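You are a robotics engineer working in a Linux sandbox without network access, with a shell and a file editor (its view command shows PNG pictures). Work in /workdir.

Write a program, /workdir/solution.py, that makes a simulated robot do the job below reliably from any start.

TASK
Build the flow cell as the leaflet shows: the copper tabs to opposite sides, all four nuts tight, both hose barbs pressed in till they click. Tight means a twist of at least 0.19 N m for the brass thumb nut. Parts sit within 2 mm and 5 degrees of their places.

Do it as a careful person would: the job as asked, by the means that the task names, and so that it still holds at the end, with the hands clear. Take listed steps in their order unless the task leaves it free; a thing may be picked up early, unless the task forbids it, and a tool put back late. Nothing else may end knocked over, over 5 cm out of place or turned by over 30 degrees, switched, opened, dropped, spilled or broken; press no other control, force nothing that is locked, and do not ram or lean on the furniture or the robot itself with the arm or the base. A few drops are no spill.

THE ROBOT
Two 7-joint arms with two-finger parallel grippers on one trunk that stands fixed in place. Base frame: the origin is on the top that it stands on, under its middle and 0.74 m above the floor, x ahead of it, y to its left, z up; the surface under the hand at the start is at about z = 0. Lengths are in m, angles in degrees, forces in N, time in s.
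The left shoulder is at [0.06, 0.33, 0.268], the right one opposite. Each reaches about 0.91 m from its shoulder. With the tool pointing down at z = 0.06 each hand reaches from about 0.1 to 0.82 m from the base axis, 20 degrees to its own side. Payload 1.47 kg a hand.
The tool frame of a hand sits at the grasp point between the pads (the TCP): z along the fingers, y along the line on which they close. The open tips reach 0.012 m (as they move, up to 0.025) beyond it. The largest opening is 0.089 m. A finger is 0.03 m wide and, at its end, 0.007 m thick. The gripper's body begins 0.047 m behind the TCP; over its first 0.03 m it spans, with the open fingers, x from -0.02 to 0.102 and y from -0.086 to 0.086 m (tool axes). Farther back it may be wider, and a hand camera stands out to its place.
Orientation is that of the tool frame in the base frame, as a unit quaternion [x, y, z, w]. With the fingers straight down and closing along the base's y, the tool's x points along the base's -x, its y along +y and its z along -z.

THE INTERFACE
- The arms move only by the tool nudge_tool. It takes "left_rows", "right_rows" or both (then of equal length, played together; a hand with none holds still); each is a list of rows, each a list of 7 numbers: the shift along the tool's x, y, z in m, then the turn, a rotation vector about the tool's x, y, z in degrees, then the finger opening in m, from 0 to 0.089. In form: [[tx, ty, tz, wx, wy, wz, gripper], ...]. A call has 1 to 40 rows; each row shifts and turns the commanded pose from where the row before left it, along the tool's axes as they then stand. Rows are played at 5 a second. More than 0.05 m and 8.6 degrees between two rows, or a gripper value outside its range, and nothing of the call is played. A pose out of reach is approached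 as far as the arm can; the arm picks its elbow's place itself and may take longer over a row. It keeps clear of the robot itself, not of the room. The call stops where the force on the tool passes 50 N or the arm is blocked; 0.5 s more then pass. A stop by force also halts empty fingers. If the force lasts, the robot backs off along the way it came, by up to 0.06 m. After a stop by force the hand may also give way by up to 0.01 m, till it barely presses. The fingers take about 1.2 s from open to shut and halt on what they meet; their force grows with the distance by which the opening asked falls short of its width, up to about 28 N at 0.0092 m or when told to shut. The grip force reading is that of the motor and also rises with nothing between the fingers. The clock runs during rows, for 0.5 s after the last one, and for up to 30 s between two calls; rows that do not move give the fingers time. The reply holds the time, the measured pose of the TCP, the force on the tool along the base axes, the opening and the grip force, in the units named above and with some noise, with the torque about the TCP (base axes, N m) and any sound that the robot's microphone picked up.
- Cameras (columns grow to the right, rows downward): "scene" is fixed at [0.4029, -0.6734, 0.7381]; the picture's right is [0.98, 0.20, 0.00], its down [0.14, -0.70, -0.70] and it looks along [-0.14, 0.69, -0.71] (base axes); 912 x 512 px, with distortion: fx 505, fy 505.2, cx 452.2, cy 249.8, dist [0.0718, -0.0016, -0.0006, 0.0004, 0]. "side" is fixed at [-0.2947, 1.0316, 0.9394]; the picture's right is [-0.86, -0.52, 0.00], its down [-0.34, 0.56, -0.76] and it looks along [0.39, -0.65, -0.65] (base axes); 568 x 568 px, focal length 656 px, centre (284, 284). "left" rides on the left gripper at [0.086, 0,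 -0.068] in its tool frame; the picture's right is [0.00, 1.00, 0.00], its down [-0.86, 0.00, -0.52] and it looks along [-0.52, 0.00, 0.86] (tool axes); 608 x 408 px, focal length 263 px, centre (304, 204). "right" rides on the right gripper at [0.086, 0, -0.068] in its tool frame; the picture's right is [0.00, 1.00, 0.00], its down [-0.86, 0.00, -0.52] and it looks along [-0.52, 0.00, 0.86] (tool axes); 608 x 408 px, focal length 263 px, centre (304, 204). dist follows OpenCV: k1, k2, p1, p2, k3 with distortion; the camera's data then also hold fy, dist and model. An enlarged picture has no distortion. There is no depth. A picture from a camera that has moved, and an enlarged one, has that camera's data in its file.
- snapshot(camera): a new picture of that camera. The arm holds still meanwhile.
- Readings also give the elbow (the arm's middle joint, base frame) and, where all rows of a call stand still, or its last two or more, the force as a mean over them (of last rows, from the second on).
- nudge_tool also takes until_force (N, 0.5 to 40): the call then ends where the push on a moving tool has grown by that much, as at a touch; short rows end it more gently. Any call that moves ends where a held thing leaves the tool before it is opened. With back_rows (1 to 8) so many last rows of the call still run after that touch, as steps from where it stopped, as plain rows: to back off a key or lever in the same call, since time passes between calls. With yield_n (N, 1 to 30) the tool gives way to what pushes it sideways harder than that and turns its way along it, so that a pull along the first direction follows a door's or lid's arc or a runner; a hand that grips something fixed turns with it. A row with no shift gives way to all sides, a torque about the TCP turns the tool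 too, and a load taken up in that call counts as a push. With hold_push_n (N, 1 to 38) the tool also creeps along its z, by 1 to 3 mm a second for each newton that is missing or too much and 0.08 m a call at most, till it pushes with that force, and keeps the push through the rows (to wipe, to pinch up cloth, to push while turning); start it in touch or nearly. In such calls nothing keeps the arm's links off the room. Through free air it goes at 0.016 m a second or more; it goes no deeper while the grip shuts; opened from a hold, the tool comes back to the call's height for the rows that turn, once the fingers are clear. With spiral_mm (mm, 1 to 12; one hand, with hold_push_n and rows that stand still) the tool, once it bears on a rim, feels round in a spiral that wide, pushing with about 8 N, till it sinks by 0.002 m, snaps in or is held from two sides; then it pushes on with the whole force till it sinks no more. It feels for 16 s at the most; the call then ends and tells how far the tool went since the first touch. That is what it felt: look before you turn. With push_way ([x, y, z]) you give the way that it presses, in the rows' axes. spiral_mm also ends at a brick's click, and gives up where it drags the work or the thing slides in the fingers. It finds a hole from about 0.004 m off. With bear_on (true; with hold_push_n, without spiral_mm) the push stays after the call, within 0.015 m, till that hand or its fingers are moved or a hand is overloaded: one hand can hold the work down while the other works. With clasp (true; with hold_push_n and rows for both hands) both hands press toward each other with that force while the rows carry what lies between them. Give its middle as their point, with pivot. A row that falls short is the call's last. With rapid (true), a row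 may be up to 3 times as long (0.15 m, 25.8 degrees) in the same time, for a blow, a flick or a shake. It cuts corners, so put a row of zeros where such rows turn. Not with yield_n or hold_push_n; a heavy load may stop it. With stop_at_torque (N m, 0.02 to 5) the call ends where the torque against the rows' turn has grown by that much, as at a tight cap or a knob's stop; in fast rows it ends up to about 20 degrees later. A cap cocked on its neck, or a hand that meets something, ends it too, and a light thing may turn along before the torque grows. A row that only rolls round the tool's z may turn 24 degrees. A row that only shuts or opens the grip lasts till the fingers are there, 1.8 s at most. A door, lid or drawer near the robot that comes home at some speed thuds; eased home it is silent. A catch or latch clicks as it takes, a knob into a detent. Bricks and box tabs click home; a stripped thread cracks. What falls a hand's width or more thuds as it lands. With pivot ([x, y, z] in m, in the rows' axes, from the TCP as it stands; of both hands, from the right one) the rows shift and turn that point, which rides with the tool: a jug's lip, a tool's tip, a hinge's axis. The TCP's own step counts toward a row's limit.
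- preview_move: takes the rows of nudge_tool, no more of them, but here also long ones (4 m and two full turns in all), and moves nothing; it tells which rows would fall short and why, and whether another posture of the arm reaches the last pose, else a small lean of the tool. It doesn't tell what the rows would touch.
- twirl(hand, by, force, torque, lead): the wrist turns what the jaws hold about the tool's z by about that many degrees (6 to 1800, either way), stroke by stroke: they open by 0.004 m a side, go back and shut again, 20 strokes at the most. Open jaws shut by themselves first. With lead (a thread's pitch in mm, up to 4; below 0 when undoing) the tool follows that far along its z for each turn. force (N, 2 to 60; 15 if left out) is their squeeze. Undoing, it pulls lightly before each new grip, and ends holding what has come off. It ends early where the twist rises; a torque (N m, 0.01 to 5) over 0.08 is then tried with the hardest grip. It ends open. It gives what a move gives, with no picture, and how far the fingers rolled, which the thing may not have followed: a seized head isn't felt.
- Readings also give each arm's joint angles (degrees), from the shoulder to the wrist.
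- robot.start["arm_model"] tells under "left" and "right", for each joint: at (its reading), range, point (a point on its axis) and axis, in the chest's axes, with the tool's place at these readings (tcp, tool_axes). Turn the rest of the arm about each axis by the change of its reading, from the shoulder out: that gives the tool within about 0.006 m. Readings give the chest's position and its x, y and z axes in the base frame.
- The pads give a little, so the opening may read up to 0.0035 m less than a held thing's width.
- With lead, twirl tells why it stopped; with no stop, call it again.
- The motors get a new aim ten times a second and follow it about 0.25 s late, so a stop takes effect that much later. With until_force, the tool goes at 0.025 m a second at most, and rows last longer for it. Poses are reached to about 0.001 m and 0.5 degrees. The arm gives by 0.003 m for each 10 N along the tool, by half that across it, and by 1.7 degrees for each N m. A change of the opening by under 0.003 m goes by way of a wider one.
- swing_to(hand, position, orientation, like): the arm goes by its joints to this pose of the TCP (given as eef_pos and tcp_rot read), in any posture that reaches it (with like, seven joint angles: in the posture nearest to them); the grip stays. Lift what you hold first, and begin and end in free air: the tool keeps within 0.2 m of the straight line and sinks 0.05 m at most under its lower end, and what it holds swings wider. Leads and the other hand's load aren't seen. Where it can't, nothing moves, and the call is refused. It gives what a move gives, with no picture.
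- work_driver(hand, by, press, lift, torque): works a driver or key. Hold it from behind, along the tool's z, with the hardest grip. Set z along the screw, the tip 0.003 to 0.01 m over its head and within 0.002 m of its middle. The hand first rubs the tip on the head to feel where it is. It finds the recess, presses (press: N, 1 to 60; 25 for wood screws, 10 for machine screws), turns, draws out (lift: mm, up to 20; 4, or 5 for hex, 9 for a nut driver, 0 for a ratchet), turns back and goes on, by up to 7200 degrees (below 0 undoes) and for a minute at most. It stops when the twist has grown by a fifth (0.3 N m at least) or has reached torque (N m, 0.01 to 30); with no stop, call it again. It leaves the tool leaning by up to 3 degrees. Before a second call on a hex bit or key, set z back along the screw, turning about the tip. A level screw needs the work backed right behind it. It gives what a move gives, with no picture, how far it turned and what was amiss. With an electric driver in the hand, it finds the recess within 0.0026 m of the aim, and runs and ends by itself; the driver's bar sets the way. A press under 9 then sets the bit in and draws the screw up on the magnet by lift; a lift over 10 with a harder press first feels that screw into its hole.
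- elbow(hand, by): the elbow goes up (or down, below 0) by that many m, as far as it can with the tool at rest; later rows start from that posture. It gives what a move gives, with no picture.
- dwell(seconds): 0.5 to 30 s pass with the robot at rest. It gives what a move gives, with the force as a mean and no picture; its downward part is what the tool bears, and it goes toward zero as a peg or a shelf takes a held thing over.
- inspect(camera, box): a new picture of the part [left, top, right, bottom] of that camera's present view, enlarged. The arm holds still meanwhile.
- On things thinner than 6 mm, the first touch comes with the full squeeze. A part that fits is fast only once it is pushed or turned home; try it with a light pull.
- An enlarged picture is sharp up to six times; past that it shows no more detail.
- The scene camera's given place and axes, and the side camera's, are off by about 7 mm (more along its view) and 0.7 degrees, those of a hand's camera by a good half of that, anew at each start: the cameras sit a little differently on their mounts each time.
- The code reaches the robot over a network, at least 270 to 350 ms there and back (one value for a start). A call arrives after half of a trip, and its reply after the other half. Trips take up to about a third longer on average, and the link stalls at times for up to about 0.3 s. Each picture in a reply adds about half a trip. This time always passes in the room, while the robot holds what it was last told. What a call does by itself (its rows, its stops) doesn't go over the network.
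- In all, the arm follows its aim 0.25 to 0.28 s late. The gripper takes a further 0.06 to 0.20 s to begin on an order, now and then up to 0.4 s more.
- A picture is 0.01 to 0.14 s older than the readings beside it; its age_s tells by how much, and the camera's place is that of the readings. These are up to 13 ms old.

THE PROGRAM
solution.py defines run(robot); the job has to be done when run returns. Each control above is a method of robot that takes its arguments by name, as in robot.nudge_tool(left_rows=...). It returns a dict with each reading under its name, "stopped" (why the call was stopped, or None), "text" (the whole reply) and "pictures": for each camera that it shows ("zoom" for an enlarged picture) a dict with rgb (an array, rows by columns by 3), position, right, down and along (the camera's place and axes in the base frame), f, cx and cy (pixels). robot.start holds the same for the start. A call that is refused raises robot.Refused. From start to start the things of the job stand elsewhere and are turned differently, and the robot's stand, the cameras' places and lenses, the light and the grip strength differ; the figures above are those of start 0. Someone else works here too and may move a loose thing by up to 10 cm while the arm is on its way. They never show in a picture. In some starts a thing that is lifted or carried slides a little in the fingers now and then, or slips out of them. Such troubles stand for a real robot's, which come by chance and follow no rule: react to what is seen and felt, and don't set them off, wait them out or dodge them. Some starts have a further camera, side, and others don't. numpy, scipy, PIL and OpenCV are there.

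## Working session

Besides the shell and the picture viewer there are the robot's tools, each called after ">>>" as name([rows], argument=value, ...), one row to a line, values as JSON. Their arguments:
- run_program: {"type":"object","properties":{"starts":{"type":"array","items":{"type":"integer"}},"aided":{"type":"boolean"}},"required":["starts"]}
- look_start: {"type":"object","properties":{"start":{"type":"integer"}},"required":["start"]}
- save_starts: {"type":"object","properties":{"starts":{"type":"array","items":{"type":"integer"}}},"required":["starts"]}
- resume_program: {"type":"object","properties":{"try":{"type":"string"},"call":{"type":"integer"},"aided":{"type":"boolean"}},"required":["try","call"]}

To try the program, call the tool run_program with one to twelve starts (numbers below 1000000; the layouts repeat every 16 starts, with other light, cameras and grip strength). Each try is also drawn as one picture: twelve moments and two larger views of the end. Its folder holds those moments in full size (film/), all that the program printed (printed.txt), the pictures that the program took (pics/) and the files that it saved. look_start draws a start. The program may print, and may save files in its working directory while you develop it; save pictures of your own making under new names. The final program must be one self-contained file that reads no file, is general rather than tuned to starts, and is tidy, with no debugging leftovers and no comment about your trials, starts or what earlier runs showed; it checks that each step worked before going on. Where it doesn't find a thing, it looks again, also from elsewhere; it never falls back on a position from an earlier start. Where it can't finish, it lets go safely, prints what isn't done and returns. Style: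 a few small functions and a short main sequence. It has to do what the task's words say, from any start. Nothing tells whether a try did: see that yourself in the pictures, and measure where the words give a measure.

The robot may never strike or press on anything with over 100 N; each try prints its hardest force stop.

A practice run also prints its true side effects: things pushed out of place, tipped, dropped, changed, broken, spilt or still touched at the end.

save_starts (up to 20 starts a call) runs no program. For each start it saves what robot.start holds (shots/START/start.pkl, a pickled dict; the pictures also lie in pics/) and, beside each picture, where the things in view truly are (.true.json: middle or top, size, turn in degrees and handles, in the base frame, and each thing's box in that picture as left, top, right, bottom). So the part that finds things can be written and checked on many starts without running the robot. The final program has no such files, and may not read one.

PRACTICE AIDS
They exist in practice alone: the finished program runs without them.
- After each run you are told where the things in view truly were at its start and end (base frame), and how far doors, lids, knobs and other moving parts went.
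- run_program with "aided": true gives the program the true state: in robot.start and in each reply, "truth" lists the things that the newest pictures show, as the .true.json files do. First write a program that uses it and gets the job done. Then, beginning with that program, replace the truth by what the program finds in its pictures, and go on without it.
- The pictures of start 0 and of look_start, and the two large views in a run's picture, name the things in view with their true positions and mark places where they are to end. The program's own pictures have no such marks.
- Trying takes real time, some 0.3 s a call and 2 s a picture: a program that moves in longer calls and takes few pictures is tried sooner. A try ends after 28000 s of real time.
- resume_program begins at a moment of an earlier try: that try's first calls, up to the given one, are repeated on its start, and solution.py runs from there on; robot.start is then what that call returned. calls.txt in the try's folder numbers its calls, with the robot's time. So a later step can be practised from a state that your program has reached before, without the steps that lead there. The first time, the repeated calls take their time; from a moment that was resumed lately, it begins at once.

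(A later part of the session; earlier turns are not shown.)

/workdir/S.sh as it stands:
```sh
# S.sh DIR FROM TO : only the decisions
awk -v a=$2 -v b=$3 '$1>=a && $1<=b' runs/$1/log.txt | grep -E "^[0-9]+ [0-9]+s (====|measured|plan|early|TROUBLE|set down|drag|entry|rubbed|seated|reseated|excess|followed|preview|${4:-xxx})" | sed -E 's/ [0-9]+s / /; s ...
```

>>> run_program(starts=[33,37,38,41,44,35], aided=true)

```text
start 33: the program ran to its end; ended at 3247 s after 1681 calls; force stops 0; side effects: rp base was pushed out of place; picture: runs/027_start33/film.png
truly, at the start (base frame, m): current collector middle [0.321, 0.655, 0.016], turned 18.0 degrees; graphite plate middle [0.372, 0.54, 0.023], turned 173.0 degrees; gasket middle [0.361, 0.489, 0.015], turned 18.0 degrees; membrane frame middle [0.152, 0.688, 0.016], turned 18.0 degrees; gasket middle [0.233, 0.446, 0.017], turned 18.0 degrees; graphite plate middle [0.289, 0.48, 0.022], turned 116.0 degrees; current collector middle [0.348, 0.574, 0.016], turned 18.0 degrees; insulator plate middle [0.179, 0.608, 0.017], turned 18.0 degrees; end plate middle [0.285, 0.055, 0.013], turned -86.0 degrees; spring washer middle [0.197, 0.254, 0.004], turned -61.0 degrees; spring washer middle [0.315, 0.16, 0.004], turned 50.0 degrees; spring washer middle [0.433, 0.192, 0.004], turned -112.0 degrees; spring washer middle [0.296, -0.05, 0.004], turned -146.0 degrees; brass thumb nut middle [0.44, 0.02, 0.018], turned -18.0 degrees; brass thumb nut middle [0.411, 0.278, 0.007], turned 60.0 degrees; brass thumb nut middle [0.236, -0.055, 0.007], turned -6.0 degrees
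truly, at the end (base frame, m): current collector middle [0.313, 0.295, 0.021], turned 90.0 degrees; graphite plate middle [0.313, 0.28, 0.028], turned -90.0 degrees; gasket middle [0.313, 0.28, 0.035], turned -90.0 degrees; membrane frame middle [0.313, 0.28, 0.038], turned -90.0 degrees; gasket middle [0.313, 0.28, 0.041], turned 90.0 degrees; graphite plate middle [0.313, 0.28, 0.049], turned -90.0 degrees; current collector middle [0.313, 0.265, 0.056], turned -90.0 degrees; insulator plate middle [0.313, 0.28, 0.06], turned 90.0 degrees; end plate middle [0.313, 0.28, 0.076], turned -90.0 degrees; spring washer middle [0.346, 0.228, 0.079], turned -39.0 degrees; spring washer middle [0.28, 0.228, 0.079], turned 144.0 degrees; spring washer middle [0.28, 0.332, 0.079], turned 52.0 degrees; spring washer middle [0.346, 0.332, 0.079], turned 42.0 degrees; brass thumb nut middle [0.28, 0.332, 0.095], turned -154.0 degrees; brass thumb nut middle [0.346, 0.228, 0.095], turned -103.0 degrees; brass thumb nut middle [0.346, 0.332, 0.095], turned 25.0 degrees
uncovering the parts: the fingers meet something beside it
uncovering the parts: the fingers meet something beside it
uncovering the parts: the fingers meet something beside it
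uncovering the parts: no hand gets at it where it lies
putting in the graphite: it slipped out of the fingers
putting in the gasket: it does not go down
putting in the gasket: it slipped out of the fingers
putting in the graphite: the fingers meet something beside it
putting in the graphite: the fingers meet something beside it
putting in the graphite: the fingers meet something beside it
putting in the graphite: no hand gets at it where it lies
putting in the graphite: the fingers meet something beside it
putting in the graphite: the fingers meet something beside it
putting in the graphite: the fingers meet something beside it
putting in the graphite: it slipped out of the fingers
putting in the collector: it slipped out of the fingers
putting in the washer: it is not seen in its place
putting in the nut: TEST drop
putting in the nut: the fingers meet something beside it
putting in the nut: it has to be gripped anew
putting in the nut: it has to be gripped anew
putting in the nut: TEST drop
putting in the nut: it has to be gripped anew
putting in the nut: it has to be gripped anew
putting in the nut: TEST drop
putting in the nut: it has to be gripped anew
putting in the nut: it has to be gripped anew
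putting in the nut: it has to be gripped anew
putting in the barb: TEST drop
putting in the barb: it has to be gripped anew
putting in the barb: it has to be gripped anew
putting in the barb: it has to be gripped anew
putting in the barb: it has to be gripped anew
putting in the barb: TEST drop
The flow cell is built.

start 37: the program ran to its end; ended at 3281 s after 1707 calls; force stops 0; side effects: none; picture: runs/027_start37/film.png
truly, at the start (base frame, m): current collector middle [0.421, 0.533, 0.016], turned -3.0 degrees; graphite plate middle [0.42, 0.387, 0.023], turned 91.0 degrees; gasket middle [0.4, 0.36, 0.015], turned -5.0 degrees; membrane frame middle [0.28, 0.58, 0.016], turned -4.0 degrees; gasket middle [0.263, 0.326, 0.015], turned -4.0 degrees; graphite plate middle [0.176, 0.631, 0.006], turned 91.0 degrees; current collector middle [0.416, 0.456, 0.016], turned 3.0 degrees; insulator plate middle [0.274, 0.495, 0.017], turned -4.0 degrees; end plate middle [0.113, 0.142, 0.013], turned 57.0 degrees; spring washer middle [0.217, 0.203, 0.004], turned -112.0 degrees; spring washer middle [0.407, -0.142, 0.015], turned -87.0 degrees; spring washer middle [0.548, -0.064, 0.004], turned 112.0 degrees; spring washer middle [0.31, -0.094, 0.004], turned -117.0 degrees; brass thumb nut middle [0.399, 0.202, 0.007], turned -61.0 degrees; brass thumb nut middle [0.421, 0.145, 0.007], turned 66.0 degrees; brass thumb nut middle [0.441, -0.254, 0.007], turned 114.0 degrees
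truly, at the end (base frame, m): current collector middle [0.31, 0.195, 0.021], turned 90.0 degrees; graphite plate middle [0.31, 0.181, 0.049], turned -90.0 degrees; gasket middle [0.31, 0.18, 0.035], turned -90.0 degrees; membrane frame middle [0.31, 0.18, 0.038], turned -90.0 degrees; gasket middle [0.311, 0.18, 0.041], turned 90.0 degrees; graphite plate middle [0.311, 0.18, 0.028], turned -90.0 degrees; current collector middle [0.31, 0.166, 0.056], turned -90.0 degrees; insulator plate middle [0.31, 0.18, 0.06], turned -90.0 degrees; end plate middle [0.311, 0.18, 0.076], turned 90.0 degrees; spring washer middle [0.343, 0.128, 0.079], turned 19.0 degrees; spring washer middle [0.277, 0.128, 0.079], turned -132.0 degrees; spring washer middle [0.278, 0.232, 0.079], turned -19.0 degrees; spring washer middle [0.344, 0.232, 0.079], turned -66.0 degrees; brass thumb nut middle [0.343, 0.232, 0.095], turned -28.0 degrees; brass thumb nut middle [0.277, 0.232, 0.095], turned 156.0 degrees; brass thumb nut middle [0.277, 0.128, 0.095], turned 54.0 degrees
putting in the gasket: it slipped out of the fingers
putting in the collector: TEST drop
putting in the end plate: TEST drop
putting in the washer: it is not seen in its place
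putting in the nut: TEST drop
putting in the nut: the fingers missed it
putting in the nut: it is not where it seemed to be
putting in the nut: TEST drop
putting in the nut: the fingers meet something beside it
putting in the nut: it has to be gripped anew
putting in the nut: it has to be gripped anew
putting in the nut: TEST drop
putting in the nut: it has to be gripped anew
putting in the nut: it has to be gripped anew
putting in the barb: TEST drop
putting in the barb: it has to be gripped anew
putting in the barb: it has to be gripped anew
putting in the barb: it has to be gripped anew
putting in the barb: it has to be gripped anew
putting in the barb: it has not clicked
putting in the barb: it is not where it seemed to be
putting in the barb: it is not where it seemed to be
putting in the barb: it has to be gripped anew
putting in the barb: it has not clicked
The flow cell is built.

start 38: the program ran to its end; ended at 2622 s after 1304 calls; force stops 0; side effects: none; picture: runs/027_start38/film.png
truly, at the start (base frame, m): current collector middle [0.353, 0.288, 0.016], turned 2.0 degrees; graphite plate middle [0.132, 0.008, 0.006], turned 157.0 degrees; gasket middle [0.344, 0.118, 0.015], turned 2.0 degrees; membrane frame middle [0.225, 0.383, 0.016], turned 0.0 degrees; gasket middle [0.225, 0.128, 0.015], turned 0.0 degrees; graphite plate middle [0.318, 0.117, 0.023], turned 94.0 degrees; current collector middle [0.356, 0.203, 0.016], turned 2.0 degrees; insulator plate middle [0.225, 0.298, 0.017], turned 0.0 degrees; end plate middle [0.175, -0.232, 0.013], turned 98.0 degrees; spring washer middle [0.35, -0.449, 0.004], turned 154.0 degrees; spring washer middle [0.268, -0.344, 0.004], turned -115.0 degrees; spring washer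 middle [0.357, -0.178, 0.015], turned 151.0 degrees; spring washer middle [0.465, -0.392, 0.004], turned -162.0 degrees; brass thumb nut middle [0.254, -0.445, 0.007], turned 171.0 degrees; brass thumb nut middle [0.406, -0.07, 0.007], turned 174.0 degrees; brass thumb nut middle [0.358, -0.082, 0.007], turned -169.0 degrees
truly, at the end (base frame, m): current collector middle [0.26, -0.035, 0.056], turned -90.0 degrees; graphite plate middle [0.26, -0.02, 0.049], turned -90.0 degrees; gasket middle [0.26, -0.02, 0.041], turned -90.0 degrees; membrane frame middle [0.26, -0.02, 0.038], turned -90.0 degrees; gasket middle [0.26, -0.02, 0.035], turned -90.0 degrees; graphite plate middle [0.26, -0.021, 0.028], turned -90.0 degrees; current collector middle [0.26, -0.006, 0.021], turned 90.0 degrees; insulator plate middle [0.26, -0.02, 0.06], turned -90.0 degrees; end plate middle [0.259, -0.02, 0.076], turned 90.0 degrees; spring washer middle [0.292, -0.072, 0.079], turned -144.0 degrees; spring washer middle [0.293, 0.031, 0.079], turned -92.0 degrees; spring washer middle [0.226, -0.072, 0.079], turned 133.0 degrees; spring washer middle [0.227, 0.031, 0.079], turned 103.0 degrees; brass thumb nut middle [0.227, 0.032, 0.095], turned -149.0 degrees; brass thumb nut middle [0.293, -0.072, 0.095], turned -166.0 degrees; brass thumb nut middle [0.293, 0.032, 0.095], turned -48.0 degrees
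putting in the washer: TEST drop
putting in the washer: TEST drop
putting in the nut: TEST drop
putting in the nut: it has to be gripped anew
putting in the nut: it has to be gripped anew
putting in the barb: TEST drop
putting in the barb: it has to be gripped anew
putting in the barb: it has to be gripped anew
putting in the barb: it has to be gripped anew
putting in the barb: it has to be gripped anew
putting in the barb: it has to be gripped anew
putting in the barb: it has to be gripped anew
putting in the barb: it has to be gripped anew
putting in the barb: it has to be gripped anew
putting in the barb: it has to be gripped anew
putting in the barb: it has to be gripped anew
putting in the barb: it has to be gripped anew
putting in the barb: it has to be gripped anew
putting in the barb: it has to be gripped anew
putting in the barb: it has to be gripped anew
putting in the barb: it has to be gripped anew
Stopped: putting in the barb did not work. Not put in: barb, barb.

start 41: the program ran to its end; ended at 2342 s after 1198 calls; force stops 0; side effects: none; picture: runs/027_start41/film.png
truly, at the start (base frame, m): current collector middle [0.344, 0.647, 0.016], turned 2.0 degrees; graphite plate middle [0.337, 0.475, 0.023], turned -53.0 degrees; gasket middle [0.334, 0.477, 0.015], turned 2.0 degrees; membrane frame middle [0.083, 0.714, 0.016], turned 22.0 degrees; gasket middle [0.179, 0.477, 0.015], turned 22.0 degrees; graphite plate middle [0.561, 0.668, 0.006], turned -100.0 degrees; current collector middle [0.346, 0.562, 0.016], turned 2.0 degrees; insulator plate middle [0.115, 0.635, 0.017], turned 22.0 degrees; end plate middle [0.223, 0.082, 0.013], turned -166.0 degrees; spring washer middle [0.13, 0.401, 0.004], turned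 154.0 degrees; spring washer middle [0.463, -0.048, 0.004], turned -3.0 degrees; spring washer middle [0.362, 0.371, 0.004], turned -115.0 degrees; spring washer middle [0.369, -0.164, 0.004], turned 110.0 degrees; brass thumb nut middle [0.519, 0.014, 0.007], turned -129.0 degrees; brass thumb nut middle [0.374, 0.276, 0.007], turned -89.0 degrees; brass thumb nut middle [0.331, -0.003, 0.018], turned -134.0 degrees
truly, at the end (base frame, m): current collector middle [0.26, 0.345, 0.021], turned 91.0 degrees; graphite plate middle [0.26, 0.33, 0.049], turned 90.0 degrees; gasket middle [0.26, 0.33, 0.035], turned -90.0 degrees; membrane frame middle [0.26, 0.33, 0.038], turned -90.0 degrees; gasket middle [0.26, 0.33, 0.041], turned -90.0 degrees; graphite plate middle [0.26, 0.33, 0.028], turned 90.0 degrees; current collector middle [0.26, 0.315, 0.056], turned -90.0 degrees; insulator plate middle [0.26, 0.33, 0.06], turned 90.0 degrees; end plate middle [0.26, 0.329, 0.076], turned -90.0 degrees; spring washer middle [0.119, 0.379, 0.004], turned 166.0 degrees; spring washer middle [0.227, 0.382, 0.079], turned 177.0 degrees; spring washer middle [0.293, 0.278, 0.079], turned 103.0 degrees; spring washer middle [0.292, 0.382, 0.079], turned -78.0 degrees; brass thumb nut middle [0.519, 0.014, 0.007], turned -129.0 degrees; brass thumb nut middle [0.374, 0.276, 0.007], turned -89.0 degrees; brass thumb nut middle [0.331, -0.003, 0.018], turned -134.0 degrees
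putting in the collector: TEST drop
putting in the washer: no hand gets at it where it lies
putting in the washer: the fingers missed it
putting in the washer: the fingers missed it
putting in the washer: no hand gets at it where it lies
putting in the washer: no hand gets at it where it lies
putting in the washer: it is not where it seemed to be
putting in the washer: it is not where it seemed to be
putting in the washer: it is not where it seemed to be
putting in the washer: what was taken for it is a barb
putting in the washer: it is not where it seemed to be
putting in the washer: it is not where it seemed to be
putting in the washer: it is not where it seemed to be
putting in the washer: it is not where it seemed to be
putting in the washer: it is not where it seemed to be
putting in the washer: it is not where it seemed to be
putting in the washer: it is not where it seemed to be
Stopped: putting in the washer did not work. Not put in: washer, nut, nut, nut, nut, barb, barb. The nuts are not tight.

start 44: the program ran to its end; ended at 4289 s after 2501 calls; force stops 0; side effects: none; picture: runs/027_start44/film.png
truly, at the start (base frame, m): current collector middle [0.441, 0.327, 0.016], turned 5.0 degrees; graphite plate middle [0.45, 0.023, 0.006], turned -24.0 degrees; gasket middle [0.442, 0.156, 0.015], turned 5.0 degrees; membrane frame middle [0.307, 0.396, 0.016], turned -14.0 degrees; gasket middle [0.245, 0.149, 0.015], turned -14.0 degrees; graphite plate middle [0.483, 0.407, 0.006], turned 94.0 degrees; current collector middle [0.449, 0.242, 0.016], turned 5.0 degrees; insulator plate middle [0.286, 0.314, 0.017], turned -14.0 degrees; end plate middle [0.206, -0.238, 0.013], turned 50.0 degrees; spring washer middle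 [0.276, 0.079, 0.004], turned -159.0 degrees; spring washer middle [0.547, -0.277, 0.004], turned -10.0 degrees; spring washer middle [0.445, -0.22, 0.015], turned 41.0 degrees; spring washer middle [0.316, -0.175, 0.004], turned -3.0 degrees; brass thumb nut middle [0.165, 0.055, 0.007], turned -96.0 degrees; brass thumb nut middle [0.46, -0.444, 0.007], turned 49.0 degrees; brass thumb nut middle [0.381, -0.238, 0.018], turned 21.0 degrees
truly, at the end (base frame, m): current collector middle [0.31, -0.035, 0.056], turned -90.0 degrees; graphite plate middle [0.309, -0.02, 0.049], turned 90.0 degrees; gasket middle [0.31, -0.02, 0.035], turned 90.0 degrees; membrane frame middle [0.31, -0.02, 0.038], turned 90.0 degrees; gasket middle [0.31, -0.02, 0.041], turned 90.0 degrees; graphite plate middle [0.31, -0.02, 0.028], turned -90.0 degrees; current collector middle [0.31, -0.005, 0.021], turned 90.0 degrees; insulator plate middle [0.31, -0.02, 0.06], turned -90.0 degrees; end plate middle [0.31, -0.019, 0.076], turned -90.0 degrees; spring washer middle [0.277, -0.071, 0.079], turned -115.0 degrees; spring washer middle [0.277, 0.032, 0.079], turned 58.0 degrees; spring washer middle [0.343, 0.032, 0.079], turned 152.0 degrees; spring washer middle [0.343, -0.072, 0.079], turned 112.0 degrees; brass thumb nut middle [0.277, 0.032, 0.095], turned 152.0 degrees; brass thumb nut middle [0.343, -0.072, 0.095], turned -77.0 degrees; brass thumb nut middle [0.343, 0.032, 0.095], turned 157.0 degrees
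putting in the graphite: the fingers meet something beside it
putting in the graphite: the fingers meet something beside it
putting in the graphite: the fingers meet something beside it
putting in the graphite: no hand gets at it where it lies
putting in the gasket: TEST drop
putting in the collector: TEST drop
putting in the washer: TEST drop
putting in the washer: it has to be gripped anew
putting in the nut: TEST drop
putting in the nut: TEST drop
putting in the nut: it has to be gripped anew
putting in the barb: TEST drop
putting in the barb: the left hand finds no way
putting in the barb: it is not where it seemed to be
putting in the barb: the hands get nowhere to look round
putting in the barb: TEST drop
putting in the barb: it has to be gripped anew
putting in the barb: it has to be gripped anew
putting in the barb: it has not clicked
putting in the barb: it is not where it seemed to be
putting in the barb: no hand gets at it where it lies
putting in the barb: it is not where it seemed to be
putting in the barb: it is not where it seemed to be
putting in the barb: it is not where it seemed to be
putting in the barb: the fingers missed it
putting in the barb: no hand gets at it where it lies
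putting in the barb: it has moved
putting in the barb: it is not where it seemed to be
putting in the barb: it is not where it seemed to be
putting in the barb: it is not where it seemed to be
putting in the barb: it is not where it seemed to be
putting in the barb: it is not where it seemed to be
putting in the barb: it is not where it seemed to be
putting in the barb: it is not where it seemed to be
putting in the barb: it is not where it seemed to be
Stopped: putting in the barb did not work. Not put in: barb.

start 35: the program ran to its end; ended at 3404 s after 1723 calls; force stops 0; side effects: none; picture: runs/027_start35/film.png
truly, at the start (base frame, m): current collector middle [0.403, 0.184, 0.016], turned 3.0 degrees; graphite plate middle [0.429, -0.109, 0.006], turned 95.0 degrees; gasket middle [0.396, 0.014, 0.015], turned 3.0 degrees; membrane frame middle [0.19, 0.216, 0.016], turned -3.0 degrees; gasket middle [0.175, -0.039, 0.015], turned -3.0 degrees; graphite plate middle [0.56, 0.191, 0.006], turned 111.0 degrees; current collector middle [0.407, 0.099, 0.016], turned 3.0 degrees; insulator plate middle [0.185, 0.131, 0.017], turned -3.0 degrees; end plate middle [0.153, -0.181, 0.013], turned 76.0 degrees; spring washer middle [0.442, -0.197, 0.004], turned 145.0 degrees; spring washer middle [0.264, -0.433, 0.004], turned 142.0 degrees; spring washer middle [0.147, -0.477, 0.004], turned 166.0 degrees; spring washer middle [0.261, -0.351, 0.004], turned -114.0 degrees; brass thumb nut middle [0.54, -0.456, 0.007], turned 132.0 degrees; brass thumb nut middle [0.416, -0.539, 0.007], turned -135.0 degrees; brass thumb nut middle [0.219, -0.452, 0.007], turned -146.0 degrees
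truly, at the end (base frame, m): current collector middle [0.31, -0.105, 0.021], turned 90.0 degrees; graphite plate middle [0.31, -0.12, 0.049], turned -90.0 degrees; gasket middle [0.31, -0.12, 0.041], turned -90.0 degrees; membrane frame middle [0.31, -0.12, 0.038], turned 90.0 degrees; gasket middle [0.31, -0.12, 0.035], turned -90.0 degrees; graphite plate middle [0.31, -0.12, 0.028], turned 90.0 degrees; current collector middle [0.31, -0.134, 0.056], turned -90.0 degrees; end plate middle [0.31, -0.119, 0.076], turned 90.0 degrees; spring washer middle [0.343, -0.172, 0.079], turned 126.0 degrees; spring washer middle [0.277, -0.172, 0.079], turned -43.0 degrees; spring washer middle [0.277, -0.068, 0.079], turned -154.0 degrees; spring washer middle [0.342, -0.067, 0.079], turned -79.0 degrees; brass thumb nut middle [0.277, -0.068, 0.095], turned -176.0 degrees; brass thumb nut middle [0.343, -0.172, 0.095], turned 77.0 degrees; brass thumb nut middle [0.293, -0.178, 0.023], turned 85.0 degrees; brass thumb nut middle [0.343, -0.068, 0.095], turned -118.0 degrees
putting in the graphite: TEST drop
putting in the membrane: it slipped out of the fingers
putting in the gasket: it slipped out of the fingers
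putting in the graphite: TEST drop
putting in the washer: it is not seen in its place
putting in the nut: TEST drop
putting in the nut: TEST drop
putting in the nut: it slipped out of the fingers
putting in the nut: it has to be gripped anew
putting in the nut: it has to be gripped anew
putting in the nut: TEST drop
putting in the nut: it is not where it seemed to be
putting in the nut: it has moved
putting in the nut: it has to be gripped anew
putting in the nut: TEST drop
putting in the nut: the fingers missed it
putting in the nut: it is not where it seemed to be
putting in the nut: it slipped out of the fingers
putting in the nut: the fingers missed it
putting in the nut: the fingers meet something beside it
putting in the nut: the fingers missed it
putting in the nut: it is not where it seemed to be
putting in the nut: it is not where it seemed to be
putting in the nut: it is not where it seemed to be
putting in the nut: it is not where it seemed to be
putting in the nut: it is not where it seemed to be
putting in the nut: it is not where it seemed to be
putting in the nut: it is not where it seemed to be
putting in the nut: the fingers missed it
putting in the nut: the fingers missed it
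putting in the nut: it is not where it seemed to be
Stopped: putting in the nut did not work. Not put in: nut, barb, barb. The nuts are not tight.
```

```bash
cd /workdir; sh S.sh 027_start33 60 260 'hover' | grep -v -E "excess inf" | cut -c1-150 | head -70
```

```text
91 measured [[(371 539 16 y173 t0) 0.963 graphite]]
91 plan left 0.000 (0 0 26 y180 t0) 0.052 True (371 539 42 y-6 t0)
94 hover (371 539 16 y173 t0) 0.975
97 early 0.836
100 set down 1.279 (420 389 27 y-90 t0)
115 measured [[(287 477 7 y111 t17) 0.985 graphite]]
115 plan left 0.720 (-12 0 26 y180 t0) 0.052 True (298 468 32 y-68 t17)
118 hover (287 476 8 y111 t17) 0.986
120 early 17.484
120 TROUBLE uncovering the parts the fingers meet something beside it
130 measured [[(285 476 7 y108 t17) 0.965 graphite]]
130 plan left 2.940 (27 -0 29 y-0 t15) 0.052 True (285 505 35 y104 t22)
133 hover (285 476 8 y108 t17) 0.987
136 early 4.602
136 TROUBLE uncovering the parts the fingers meet something beside it
146 measured [[(285 475 7 y108 t17) 0.961 graphite]]
146 plan left 4.380 (-51 0 29 y-0 t15) 0.052 False (310 429 35 y113 t23)
149 hover (285 476 8 y108 t17) 0.994
151 early 15.064
151 TROUBLE uncovering the parts the fingers meet something beside it
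161 measured [[(285 476 7 y108 t17) 0.979 graphite]]
161 drag left (284 480 47 y18 t0) [-20.   34   0. ]
166 TROUBLE uncovering the parts no hand gets at it where it lies
176 measured [[(280 494 1 y108 t0) 0.955 graphite]]
220 ==== collector (307 647 13 y18 t0)
233 measured [[(306 649 13 y18 t0) 0.959 collector]]
233 plan left 0.000 (0 0 20 y-0 t0) 0.052 True (306 649 33 y18 t0)
236 hover (307 650 13 y18 t0) 0.948
239 early -0.481
249 entry (-0 0 63 y-0 t0)
251 seated (-0 -0 21 y-0 t0) False
255 excess 1.280
255 ==== graphite (417 385 0 y90 t0)
```

```bash
cd /workdir && n=$(grep "no hand gets" runs/027_start41/log.txt | head -1 | cut -d' ' -f1); sh S.sh 027_start41 $((n-30)) $((n+200)) 'hover|listed washer' | grep -v -E "excess inf" | cut -c1-170 | head -70
```

```text
556 early 0.917
566 entry (53 -35 95 y20 t0)
567 rubbed (51 -32 91 y19 t0)
569 seated (52 -32 74 y20 t0) False
573 excess 1.050
573 ==== washer (130 400 0 y0 t0)
581 measured [[(132 407 0 y-148 t22) 0.235 barb] [(130 401 0 y-14 t0) 0.991 washer]]
581 plan left 3.000 (-1 3 30 y105 t30) 0.016 False (130 404 30 y90 t30)
582 preview left hand(row 5: the arm would meet the robot's body; short by 0.024 m and 0 degrees; no clear posture reaches the last pose from here; it does with the tool 
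582 plan left 3.000 (-1 3 30 y105 t30) 0.016 False (130 404 30 y90 t30)
583 preview left hand(row 5: the arm would meet the robot's body; short by 0.024 m and 0 degrees; no clear posture reaches the last pose from here; it does with the tool 
583 plan left 3.000 (-1 3 30 y105 t30) 0.016 False (130 404 30 y90 t30)
584 preview left hand(row 5: the arm would meet the robot's body; short by 0.024 m and 0 degrees; no clear posture reaches the last pose from here; it does with the tool 
584 plan left 3.000 (-1 3 30 y105 t30) 0.016 False (130 404 30 y90 t30)
585 preview left hand(row 5: the arm would meet the robot's body; short by 0.024 m and 0 degrees; no clear posture reaches the last pose from here; it does with the tool 
585 plan left 3.000 (-1 3 30 y105 t30) 0.016 False (130 404 30 y90 t30)
586 preview left hand(row 5: the arm would meet the robot's body; short by 0.024 m and 0 degrees; no clear posture reaches the last pose from here; it does with the tool 
586 TROUBLE no hand gets at it where it lies
586 ==== washer (130 401 0 y-14 t0)
594 measured [[(126 393 -13 y64 t32) 0.184 barb] [(130 401 0 y-122 t0) 0.963 washer]]
594 plan left 3.000 (-3 -1 30 y-150 t30) 0.016 False (130 405 30 y87 t30)
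595 preview left hand(row 6: the arm would meet the robot's body; short by 0.019 m and 0 degrees; no clear posture reaches the last pose from here; it does with the tool 
595 plan left 5.713 (-17 -0 26 y0 t60) 0.015 False (140 416 26 y-122 t60)
598 hover (130 401 -0 y-122 t0) 0.944
601 early 0.769
603 TROUBLE the fingers missed it
605 ==== washer (130 401 0 y-122 t0)
618 measured [[(129 400 -1 y-129 t18) 0.234 barb] [(127 396 0 y-109 t0) 0.953 washer]]
618 plan left 5.713 (-17 -0 26 y0 t60) 0.015 False (132 412 26 y-109 t60)
625 hover (127 396 0 y-109 t0) 0.963
628 early -0.089
630 TROUBLE the fingers missed it
632 ==== washer (127 396 0 y-109 t0)
642 preview left hand(row 5: the arm would meet the robot's body; short by 0.01 m and 31 degrees; another posture of the arm reaches the last pose)
649 measured [[(272 391 27 y-11 t12) 0.427 barb] [(275 394 35 y-89 t51) 0.741 washer]]
657 measured [[(131 375 12 y118 t71) 0.324 barb] [(119 379 0 y-29 t0) 0.907 washer]]
657 TROUBLE no hand gets at it where it lies
663 followed (260 329 0 y90 t0) [[(260 329 0 y90 t0) 0.450] [(260 330 0 y90 t0) 0.683] [(260 330 0 y90 t0) 0.684] [(260 330 0 y90 t0) 0.685] [(260 330 0 y90 t0) 0.684] [(
663 ==== washer (119 379 0 y-29 t0)
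675 measured [[(139 362 5 y143 t43) 0.468 barb] [(132 370 12 y-179 t28) 0.710 washer]]
679 measured [[(106 381 1 y-37 t55) 0.358 barb] [(119 379 0 y15 t0) 0.679 washer]]
683 measured [[(108 370 24 y-138 t53) 0.365 barb] [(119 379 -0 y20 t0) 0.702 washer]]
683 TROUBLE no hand gets at it where it lies
689 followed (260 330 0 y90 t0) [[(260 330 0 y90 t0) 0.450] [(260 330 -0 y90 t0) 0.780] [(260 330 -0 y90 t0) 0.780] [(260 330 -0 y90 t0) 0.780] [(260 330 -0 y90 t0) 0.781
689 ==== washer (119 379 -0 y20 t0)
701 measured [[(255 258 6 y-39 t18) 0.306 barb] [(263 246 18 y90 t70) 0.607 washer]]
705 measured [[(271 247 15 y-15 t72) 0.319 barb] [(267 243 14 y90 t71) 0.516 washer]]
709 measured [[(259 253 8 y92 t43) 0.317 barb] [(261 248 11 y90 t47) 0.532 washer]]
709 TROUBLE it is not where it seemed to be
753 listed washer (195 -702 13 y0 t0) 0.184
753 ==== washer (195 -702 13 y0 t0)
753 TROUBLE it is not where it seemed to be
```

```bash
cd /workdir && wc -l src/*.py && cat src/a_*.py src/b_*.py
```

```text
  185 src/a_geometry.py
  191 src/b_vision.py
  199 src/c_finding.py
  220 src/d_arm.py
  239 src/e_bench.py
  546 src/f_steps.py
   52 src/g_main.py
 1632 total
"""Builds the flow cell of the leaflet: nine plates, four washers, four nuts, two hose barbs.

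Both hand cameras are calibrated on the cell's base. Every part is found by colour, measured by
fitting its outline to close pictures, measured again in the hand, put in by touch and checked.
"""
from collections import namedtuple
from contextlib import suppress
from functools import cached_property, lru_cache
from itertools import islice, product

import cv2
import numpy as np
from scipy.spatial.transform import Rotation


class Trouble(Exception):
    """A step did not work out."""


class Refusal(Trouble):
    """The robot would not do what it was asked."""


# ---------------------------------------------------------------- shapes and poses

X, Y, Z = np.eye(3)


def mm(*rows):
    """Rounded prisms: x, y, half length, half width, corner radius, bottom, top."""
    return np.array(rows, float).reshape(-1, 7) / 1000


def disc(radius, bottom, top, x=0, y=0):
    return x, y, radius, radius, radius, bottom, top


def sheet(thickness):
    return 0, 0, 44, 26, 3, 0, thickness


def pin_holes(thickness):
    return [disc(2.9, 0, thickness, *pin) for pin in PINS]


PINS = [(35.2, 0), (-35.2, 0)]
STUDS = [(52.4, 33.2), (-52.4, -33.2), (52.4, -33.2), (-52.4, 33.2)]
PORTS = [(18, 0), (-18, 0)]
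SOLIDS = {
    'base': mm((0, 0, 74.8, 54.4, 0, 0, 15.6), (0, 0, 44, 26, 0, 15.6, 19),
               *[disc(2.4, 19, 69, *pin) for pin in PINS], *[disc(3, 15.6, 94.5, *stud) for stud in STUDS]),
    'collector': mm(sheet(3), (59, 0, 15, 10, 0, 0, 3)),
    'graphite': mm(sheet(12)),
    'gasket': mm(sheet(2.5)),
    'membrane': mm(sheet(4)),
    'insulator': mm(sheet(5)),
    'end plate': mm((0, 0, 65, 45, 6, 0, 12), (0, 0, 30, 17, 3, 12, 26)),
    'washer': mm(disc(8, 0, 8)),
    'nut': mm(disc(12.8, 4, 13), disc(8, 0, 4)),
    'barb': mm(disc(7, 9, 21), disc(2.6, 0, 9), disc(3.6, 21, 30.6), disc(2.6, 30.6, 34.5)),
}
HOLES = {
    'collector': mm(*pin_holes(3), disc(2, 0, 3, 65)),
    'graphite': mm(*pin_holes(12)),
    'gasket': mm(*pin_holes(2.5), (0, 0, 25, 17, 0, 0, 2.5)),
    'membrane': mm(*pin_holes(4), (0, 0, 23, 15, 0, 3.5, 4)),
    'insulator': mm(*pin_holes(5)),
    'end plate': mm(*pin_holes(12), *[disc(3.7, 0, 12, *stud) for stud in STUDS], *[disc(3.2, 12, 26, *port) for port in PORTS]),
    'washer': mm(disc(3.4, 0, 8)),
    'nut': mm(disc(3.3, 0, 13)),
}
ROUND = ('washer', 'nut', 'barb')


def unit(v):
    return v / np.maximum(np.linalg.norm(v, axis=-1, keepdims=True), 1e-12)


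def rot(axis, degrees):
    """Rotation matrices about the x, y or z axis."""
    angle = np.radians(np.asarray(degrees, float))
    i = 'xyz'.index(axis)
    j, k = (i + 1) % 3, (i + 2) % 3
    R = np.zeros(angle.shape + (3, 3))
    R[..., i, i] = 1
    R[..., j, j] = R[..., k, k] = np.cos(angle)
    R[..., k, j], R[..., j, k] = np.sin(angle), -np.sin(angle)
    return R


def turned(vector):
    return Rotation.from_rotvec(vector).as_matrix()


def turn_of(R):
    return Rotation.from_matrix(R).as_rotvec()


class Pose:
    """A frame: its origin p and its axes, the columns of R."""

    def __init__(self, p=(0, 0, 0), R=np.eye(3)):
        self.p, self.R = np.array(p, float), np.array(R, float)

    def __matmul__(self, other):
        return Pose(self.out(other.p), self.R @ other.R)

    def __add__(self, shift):
        return Pose(self.p + shift, self.R)

    def inverse(self):
        return Pose(-self.p @ self.R, self.R.T)

    def out(self, points):
        return np.asarray(points) @ self.R.T + self.p

    def into(self, points):
        return (points - self.p) @ self.R

    def nudged(self, twist):
        return Pose(self.p + twist[:3], turned(twist[3:]) @ self.R)

    @property
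    def yaw(self):
        return np.degrees(np.arctan2(self.R[1, 0], self.R[0, 0]))

    @property
    def tilt(self):
        return np.degrees(np.arccos(min(1, abs(self.R[2, 2]))))


def apart(a, b):
    """The level distance of two poses."""
    return np.linalg.norm((a.p - b.p)[:2])


def distance(prisms, points):
    """The signed distance from points to the nearest of some prisms."""
    x, y, a, b, r, bottom, top = prisms.T
    u, v = np.abs(points[..., :1] - x) - a + r, np.abs(points[..., 1:2] - y) - b + r
    side = np.hypot(np.maximum(u, 0), np.maximum(v, 0)) + np.minimum(np.maximum(u, v), 0) - r
    rise = np.maximum(bottom - points[..., 2:], points[..., 2:] - top)
    return (np.hypot(np.maximum(side, 0), np.maximum(rise, 0)) + np.minimum(np.maximum(side, rise), 0)).min(-1)


def corners(prisms):
    return np.array([(x + i * a, y + j * b, z) for x, y, a, b, _, *ends in prisms
                     for i, j, z in product((1, -1), (1, -1), ends)])


@lru_cache(None)
def rim(prism):
    """Points round a prism's outline with their outward normals."""
    x, y, a, b, r = prism[:5]
    points, normals = [], []
    for k, (sx, sy) in enumerate(((1, 1), (-1, 1), (-1, -1), (1, -1))):
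        corner = np.array([x + sx * (a - r), y + sy * (b - r), 0])
        for angle in 90 * (k + np.linspace(0, 1, 2 * int(3 + r * 300) + 1)[1::2]) if r else ():
            normals.append(rot('z', angle) @ X)
            points.append(corner + r * normals[-1])
        normal, length = rot('z', 90 * k + 90) @ X, 2 * ((a, b)[k % 2] - r)
        for s in np.linspace(0, length, 2 * int(length / .0025) + 1)[1::2]:
            normals.append(normal)
            points.append(corner + r * normal + s * np.cross(Z, normal))
    return np.array(points), np.array(normals)


@lru_cache(None)
def cloud(kind):
    """Points all over a shape."""
    points = []
    for prism in SOLIDS[kind]:
        outline, centre = rim(tuple(prism))[0][::2], prism[:2] @ [X, Y]
        points += [outline + height * Z for height in np.linspace(*prism[5:], 2 + int(np.ptp(prism[5:]) / .015))]
        points += [centre + (outline - centre) * s + prism[6] * Z for s in np.arange(0, 1, .007 / prism[3])]
    return np.concatenate(points)


def middle(kind):
    return SOLIDS[kind][:, 6].max() / 2 * Z


def levelled(pose, limit=5):
    """A pose set level, if it is nearly so."""
    return Pose(pose.p, rot('z', pose.yaw)) if pose.R[2, 2] > 0 and pose.tilt < limit else pose


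# ---------------------------------------------------------------- pictures

class Lens:
    """What is known of a hand's camera: how it really sits, and the bench top's tint in it."""

    def __init__(self):
        self.error, self.tint = Pose(), np.zeros(2)


class View:
    """A picture of a hand's camera, with the finger frames that may hide things in it."""

    def __init__(self, picture, lens, fingers=()):
        axes = Rotation.from_matrix(np.c_[picture['right'], picture['down'], picture['along']]).as_matrix()
        self.told, self.lens, self.fingers = Pose(picture['position'], axes), lens, fingers
        self.f, self.centre = picture['f'], np.array([picture['cx'], picture['cy']]) - .5
        self.rgb = picture['rgb']

    @property
    def camera(self):
        return self.told @ self.lens.error

    def project(self, points):
        q = self.camera.into(points)
        return self.f * q[..., :2] / np.maximum(q[..., 2:], 1e-3) + self.centre

    def inside(self, uv, margin=2):
        return np.all((uv > margin) & (uv < np.array(self.rgb.shape[1::-1]) - 1 - margin), -1)

    @cached_property
    def shades(self):
        return cv2.GaussianBlur(np.log(self.rgb.astype(np.float32) + 25), (0, 0), .7)

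    @cached_property
    def colours(self):
        """Red over green, green over blue and brightness, as logarithms."""
        light = np.log(cv2.GaussianBlur(self.rgb.astype(np.float32), (0, 0), .5) + 8)
        return np.dstack([-np.diff(light), light.max(2)])

    @cached_property
    def tones(self):
        """The colours against that of the bench top."""
        seen = self.bench_samples()
        seen = seen[np.argsort(np.linalg.norm(seen[:, :2] - self.lens.tint, axis=1))[:len(seen) // 3]]
        return self.colours - np.float32([*self.lens.tint, np.median(seen[:, 2])])

    @cached_property
    def unmasked(self):
        """Where the picture shows something other than the gripper."""
        mask = np.ones(self.rgb.shape[:2], np.float32)
        mask[int(.92 * len(mask)):] = 0
        for frame, prisms in self.fingers:
            for prism in prisms:
                paint(mask, self.project(frame.out(corners(prism[None] + mm((0, 0, 3, 3, 0, -3, 3))))), 0)
        return mask

    def trust(self, points):
        """How well a grid of points shows: near, in the open, and neither in the glare nor at a graze."""
        uv, ray = self.project(points), self.camera.p - points
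        reach = np.linalg.norm(ray, axis=-1)
        slant = np.interp(np.degrees(np.arccos(ray[..., 2] / reach)), (24, 41, 55, 62), (.03, 1, 1, 0))
        return self.inside(uv) * sample(self.unmasked, uv) * slant / reach

    def bench_samples(self):
        points = level((.3, self.camera.p[1]), (.25, .5), .005)
        return sample(self.colours, self.project(points))[self.trust(points) > .5]


def level(middle, half, step):
    """A grid of points on the bench top."""
    x, y = (np.arange(m - h, m + h, step) for m, h in zip(middle, half))
    return np.stack(np.meshgrid(x, y, [0], indexing='ij'), -1)[:, :, 0]


def sample(image, uv):
    uv = uv.astype(np.float32)
    return cv2.remap(image, uv[..., 0], uv[..., 1], cv2.INTER_LINEAR, borderMode=cv2.BORDER_REPLICATE)


def paint(image, uv, value):
    cv2.fillConvexPoly(image, cv2.convexHull(uv.astype(np.int32)), float(value))


def contour(kind, eye):
    """The edges of a shape as seen from eye: points, tangents, outward normals, and if they are skyline."""
    edges = []
    for prism in SOLIDS[kind]:
        points, normals = rim(tuple(prism))
        tangents, faces = np.cross(Z, normals), np.sum((eye - points) * normals, 1) > 0
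        for end, out in ((prism[5], -1), (prism[6], 1)):
            shown = out * (eye[2] - end) > 0
            edges.append([column[faces | shown] for column in (points + end * Z, tangents, normals + out * Z, faces != shown)])
        heights = np.linspace(prism[5], prism[6], 2 * int((prism[6] - prism[5]) / .002) + 1)[1::2, None] * Z
        for i in np.flatnonzero(faces != np.roll(faces, 1)) if prism[4] == prism[2] else ():
            normal, ones = unit(normals[i] + normals[i - 1]), np.ones((len(heights), 1))
            edges.append((prism[:2] @ [X, Y] + prism[4] * normal + heights, ones * Z, ones * normal, ones[:, 0] > 0))
    for prism in HOLES.get(kind, ()):
        points, normals = rim(tuple(prism))
        end = prism[6] if eye[2] > prism[5] else prism[5]
        edges.append((points + end * Z, np.cross(Z, normals), -normals, np.zeros(len(points), bool)))
    return [np.concatenate(column) for column in zip(*edges)]


def hidden(points, eye, prisms):
    """Which points lie behind some prisms."""
    steps = np.r_[.001, .002:.02:.002, .02:.11:.004][:, None]
    return distance(prisms, points[:, None] + unit(eye - points)[:, None] * steps).min(1) < -.0002


def visible_edges(kind, pose, view, covers=()):
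    """The edges of a thing that a view shows, in the thing's frame."""
    eye = view.camera.p
    edges = contour(kind, pose.into(eye))
    world = pose.out(edges[0])
    seen = view.inside(view.project(world)) & ~hidden(edges[0], pose.into(eye), SOLIDS[kind])
    for frame, prisms in (*view.fingers, *covers):
        seen &= ~hidden(frame.into(world), frame.into(eye), prisms)
    return [column[seen] for column in edges]


def edge_offsets(view, image, pose, edges, reach):
    """How far (m) the picture's edges lie from the given ones, their strength, and how a shift shows."""
    points = pose.out(edges[0])
    uv, q = view.project(points), view.camera.into(points)
    across = unit(view.project(pose.out(edges[0] + 1e-4 * edges[1])) - uv)[:, ::-1] * [1, -1]
    across *= np.sign(np.sum((view.project(pose.out(edges[0] + 1e-4 * edges[2])) - uv) * across, 1))[:, None]
    pixel = q[:, 2] / view.f
    span = max(reach / np.median(pixel), 1.5)
    steps = np.arange(-np.ceil(span) - 2, np.ceil(span) + 3)
    profile = sample(image, uv[:, None] + across[:, None] * steps[:, None])
    slope = profile[:, :-2] - profile[:, 2:]
    slope = np.linalg.norm(slope, axis=2) if image.ndim == 3 else np.maximum(slope, 0)
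    before, middle, after = slope[:, :-2], slope[:, 1:-1], slope[:, 2:]
    peaks = np.sqrt(middle) * (middle > before) * (middle >= after) * np.exp(-.7 * (steps[2:-2] / span) ** 2)
    best = np.arange(len(uv)), peaks.argmax(1)
    fine = .5 * (after - before)[best] / np.maximum((2 * middle - before - after)[best], 1e-6)
    strength = np.where(peaks[best] > 0, middle[best], 0)
    pull = np.c_[across, -np.sum(across * q[:, :2], 1) / q[:, 2]]
    return (steps[2:-2][best[1]] + np.clip(fine, -1, 1)) * pixel, strength, pull, pixel


FREE = np.array([.05, .05, .05, .5, .5, .5])
FLAT = np.array([.05, .05, 1e-5, 1e-5, 1e-5, .5])
NEAR = np.array([.001, .001, .001, 1e-5, 1e-5, .015])
LEVEL = np.array([.003, .003, .0002, .02, .02, .02])
UPRIGHT = np.array([.0002, .0002, .005, 1e-5, 1e-5, 1e-5])
SEATED = np.array([.001, .001, .005, .03, .03, .02])
COARSE = (.012, .01, .008, .006, .004, .003, .003)
FINE = (.002, .0015, .001, .001, .0006, .0006, .0005)


def fit(kind, pose, views, give=FREE, reaches=FINE, images=None, covers=(), lens=None):
    """Fits a shape's edges to views; gives its pose and the share of edges that were met.

    give tells how far each of the six freedoms may stray. With images, the skyline is fitted to
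    these likeness maps instead. With lens, the error of that camera's mount is fitted too.
    """
    start, share = pose, 0
    shown = images or [view.shades for view in views]
    edges = [visible_edges(kind, pose, view, covers) for view in views]
    edges = [[column[e[3]] for column in e] if images else e for e in edges]
    least = .4 * len(views) * len(contour(kind, X + Z)[0]) * (kind != 'base')
    prior = 1 / np.r_[give, np.repeat((.005, .01) if lens else (1e-6, 1e-6), 3)] ** 2
    for reach in reaches:
        rows = []
        for view, image, edge in zip(views, shown, edges):
            if len(edge[0]):
                offset, strength, pull, pixel = edge_offsets(view, image, pose, edge, reach)
                points, camera = pose.out(edge[0]), view.camera
                push = pull @ camera.R.T
                rows.append(np.c_[offset, strength, pixel, push, np.cross(points - pose.p, push),
                                  -pull, -np.cross(camera.into(points), pull)])
        if not rows:
            return pose, 0
        offset, strength, pixel, jacobian = np.split(np.concatenate(rows), [1, 2, 3], 1)
        offset, strength, pixel = offset[:, 0], strength[:, 0], pixel[:, 0]
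        error = lens.error if lens else Pose()
        drift = np.r_[pose.p - start.p, turn_of(pose.R @ start.R.T), error.p, turn_of(error.R)]
        step = np.zeros(12)
        for scale in (reach, reach / 2, reach / 4, reach / 4):
            scale = np.maximum(scale, .5 * pixel)
            weight = np.minimum(strength / .15, 1) / (1 + ((offset - jacobian @ step) / scale) ** 2) ** 2 / (3 * scale) ** 2
            weighted = jacobian.T * weight
            step = np.linalg.solve(weighted @ jacobian + np.diag(prior), weighted @ offset - prior * drift)
        pose = pose.nudged(step[:6])
        if lens:
            lens.error = lens.error @ Pose(step[6:9], turned(step[9:]))
        share = np.sum((np.abs(offset) < np.maximum(.0004, pixel)) & (strength > .06)) / max(len(offset), least)
    return pose, share
```

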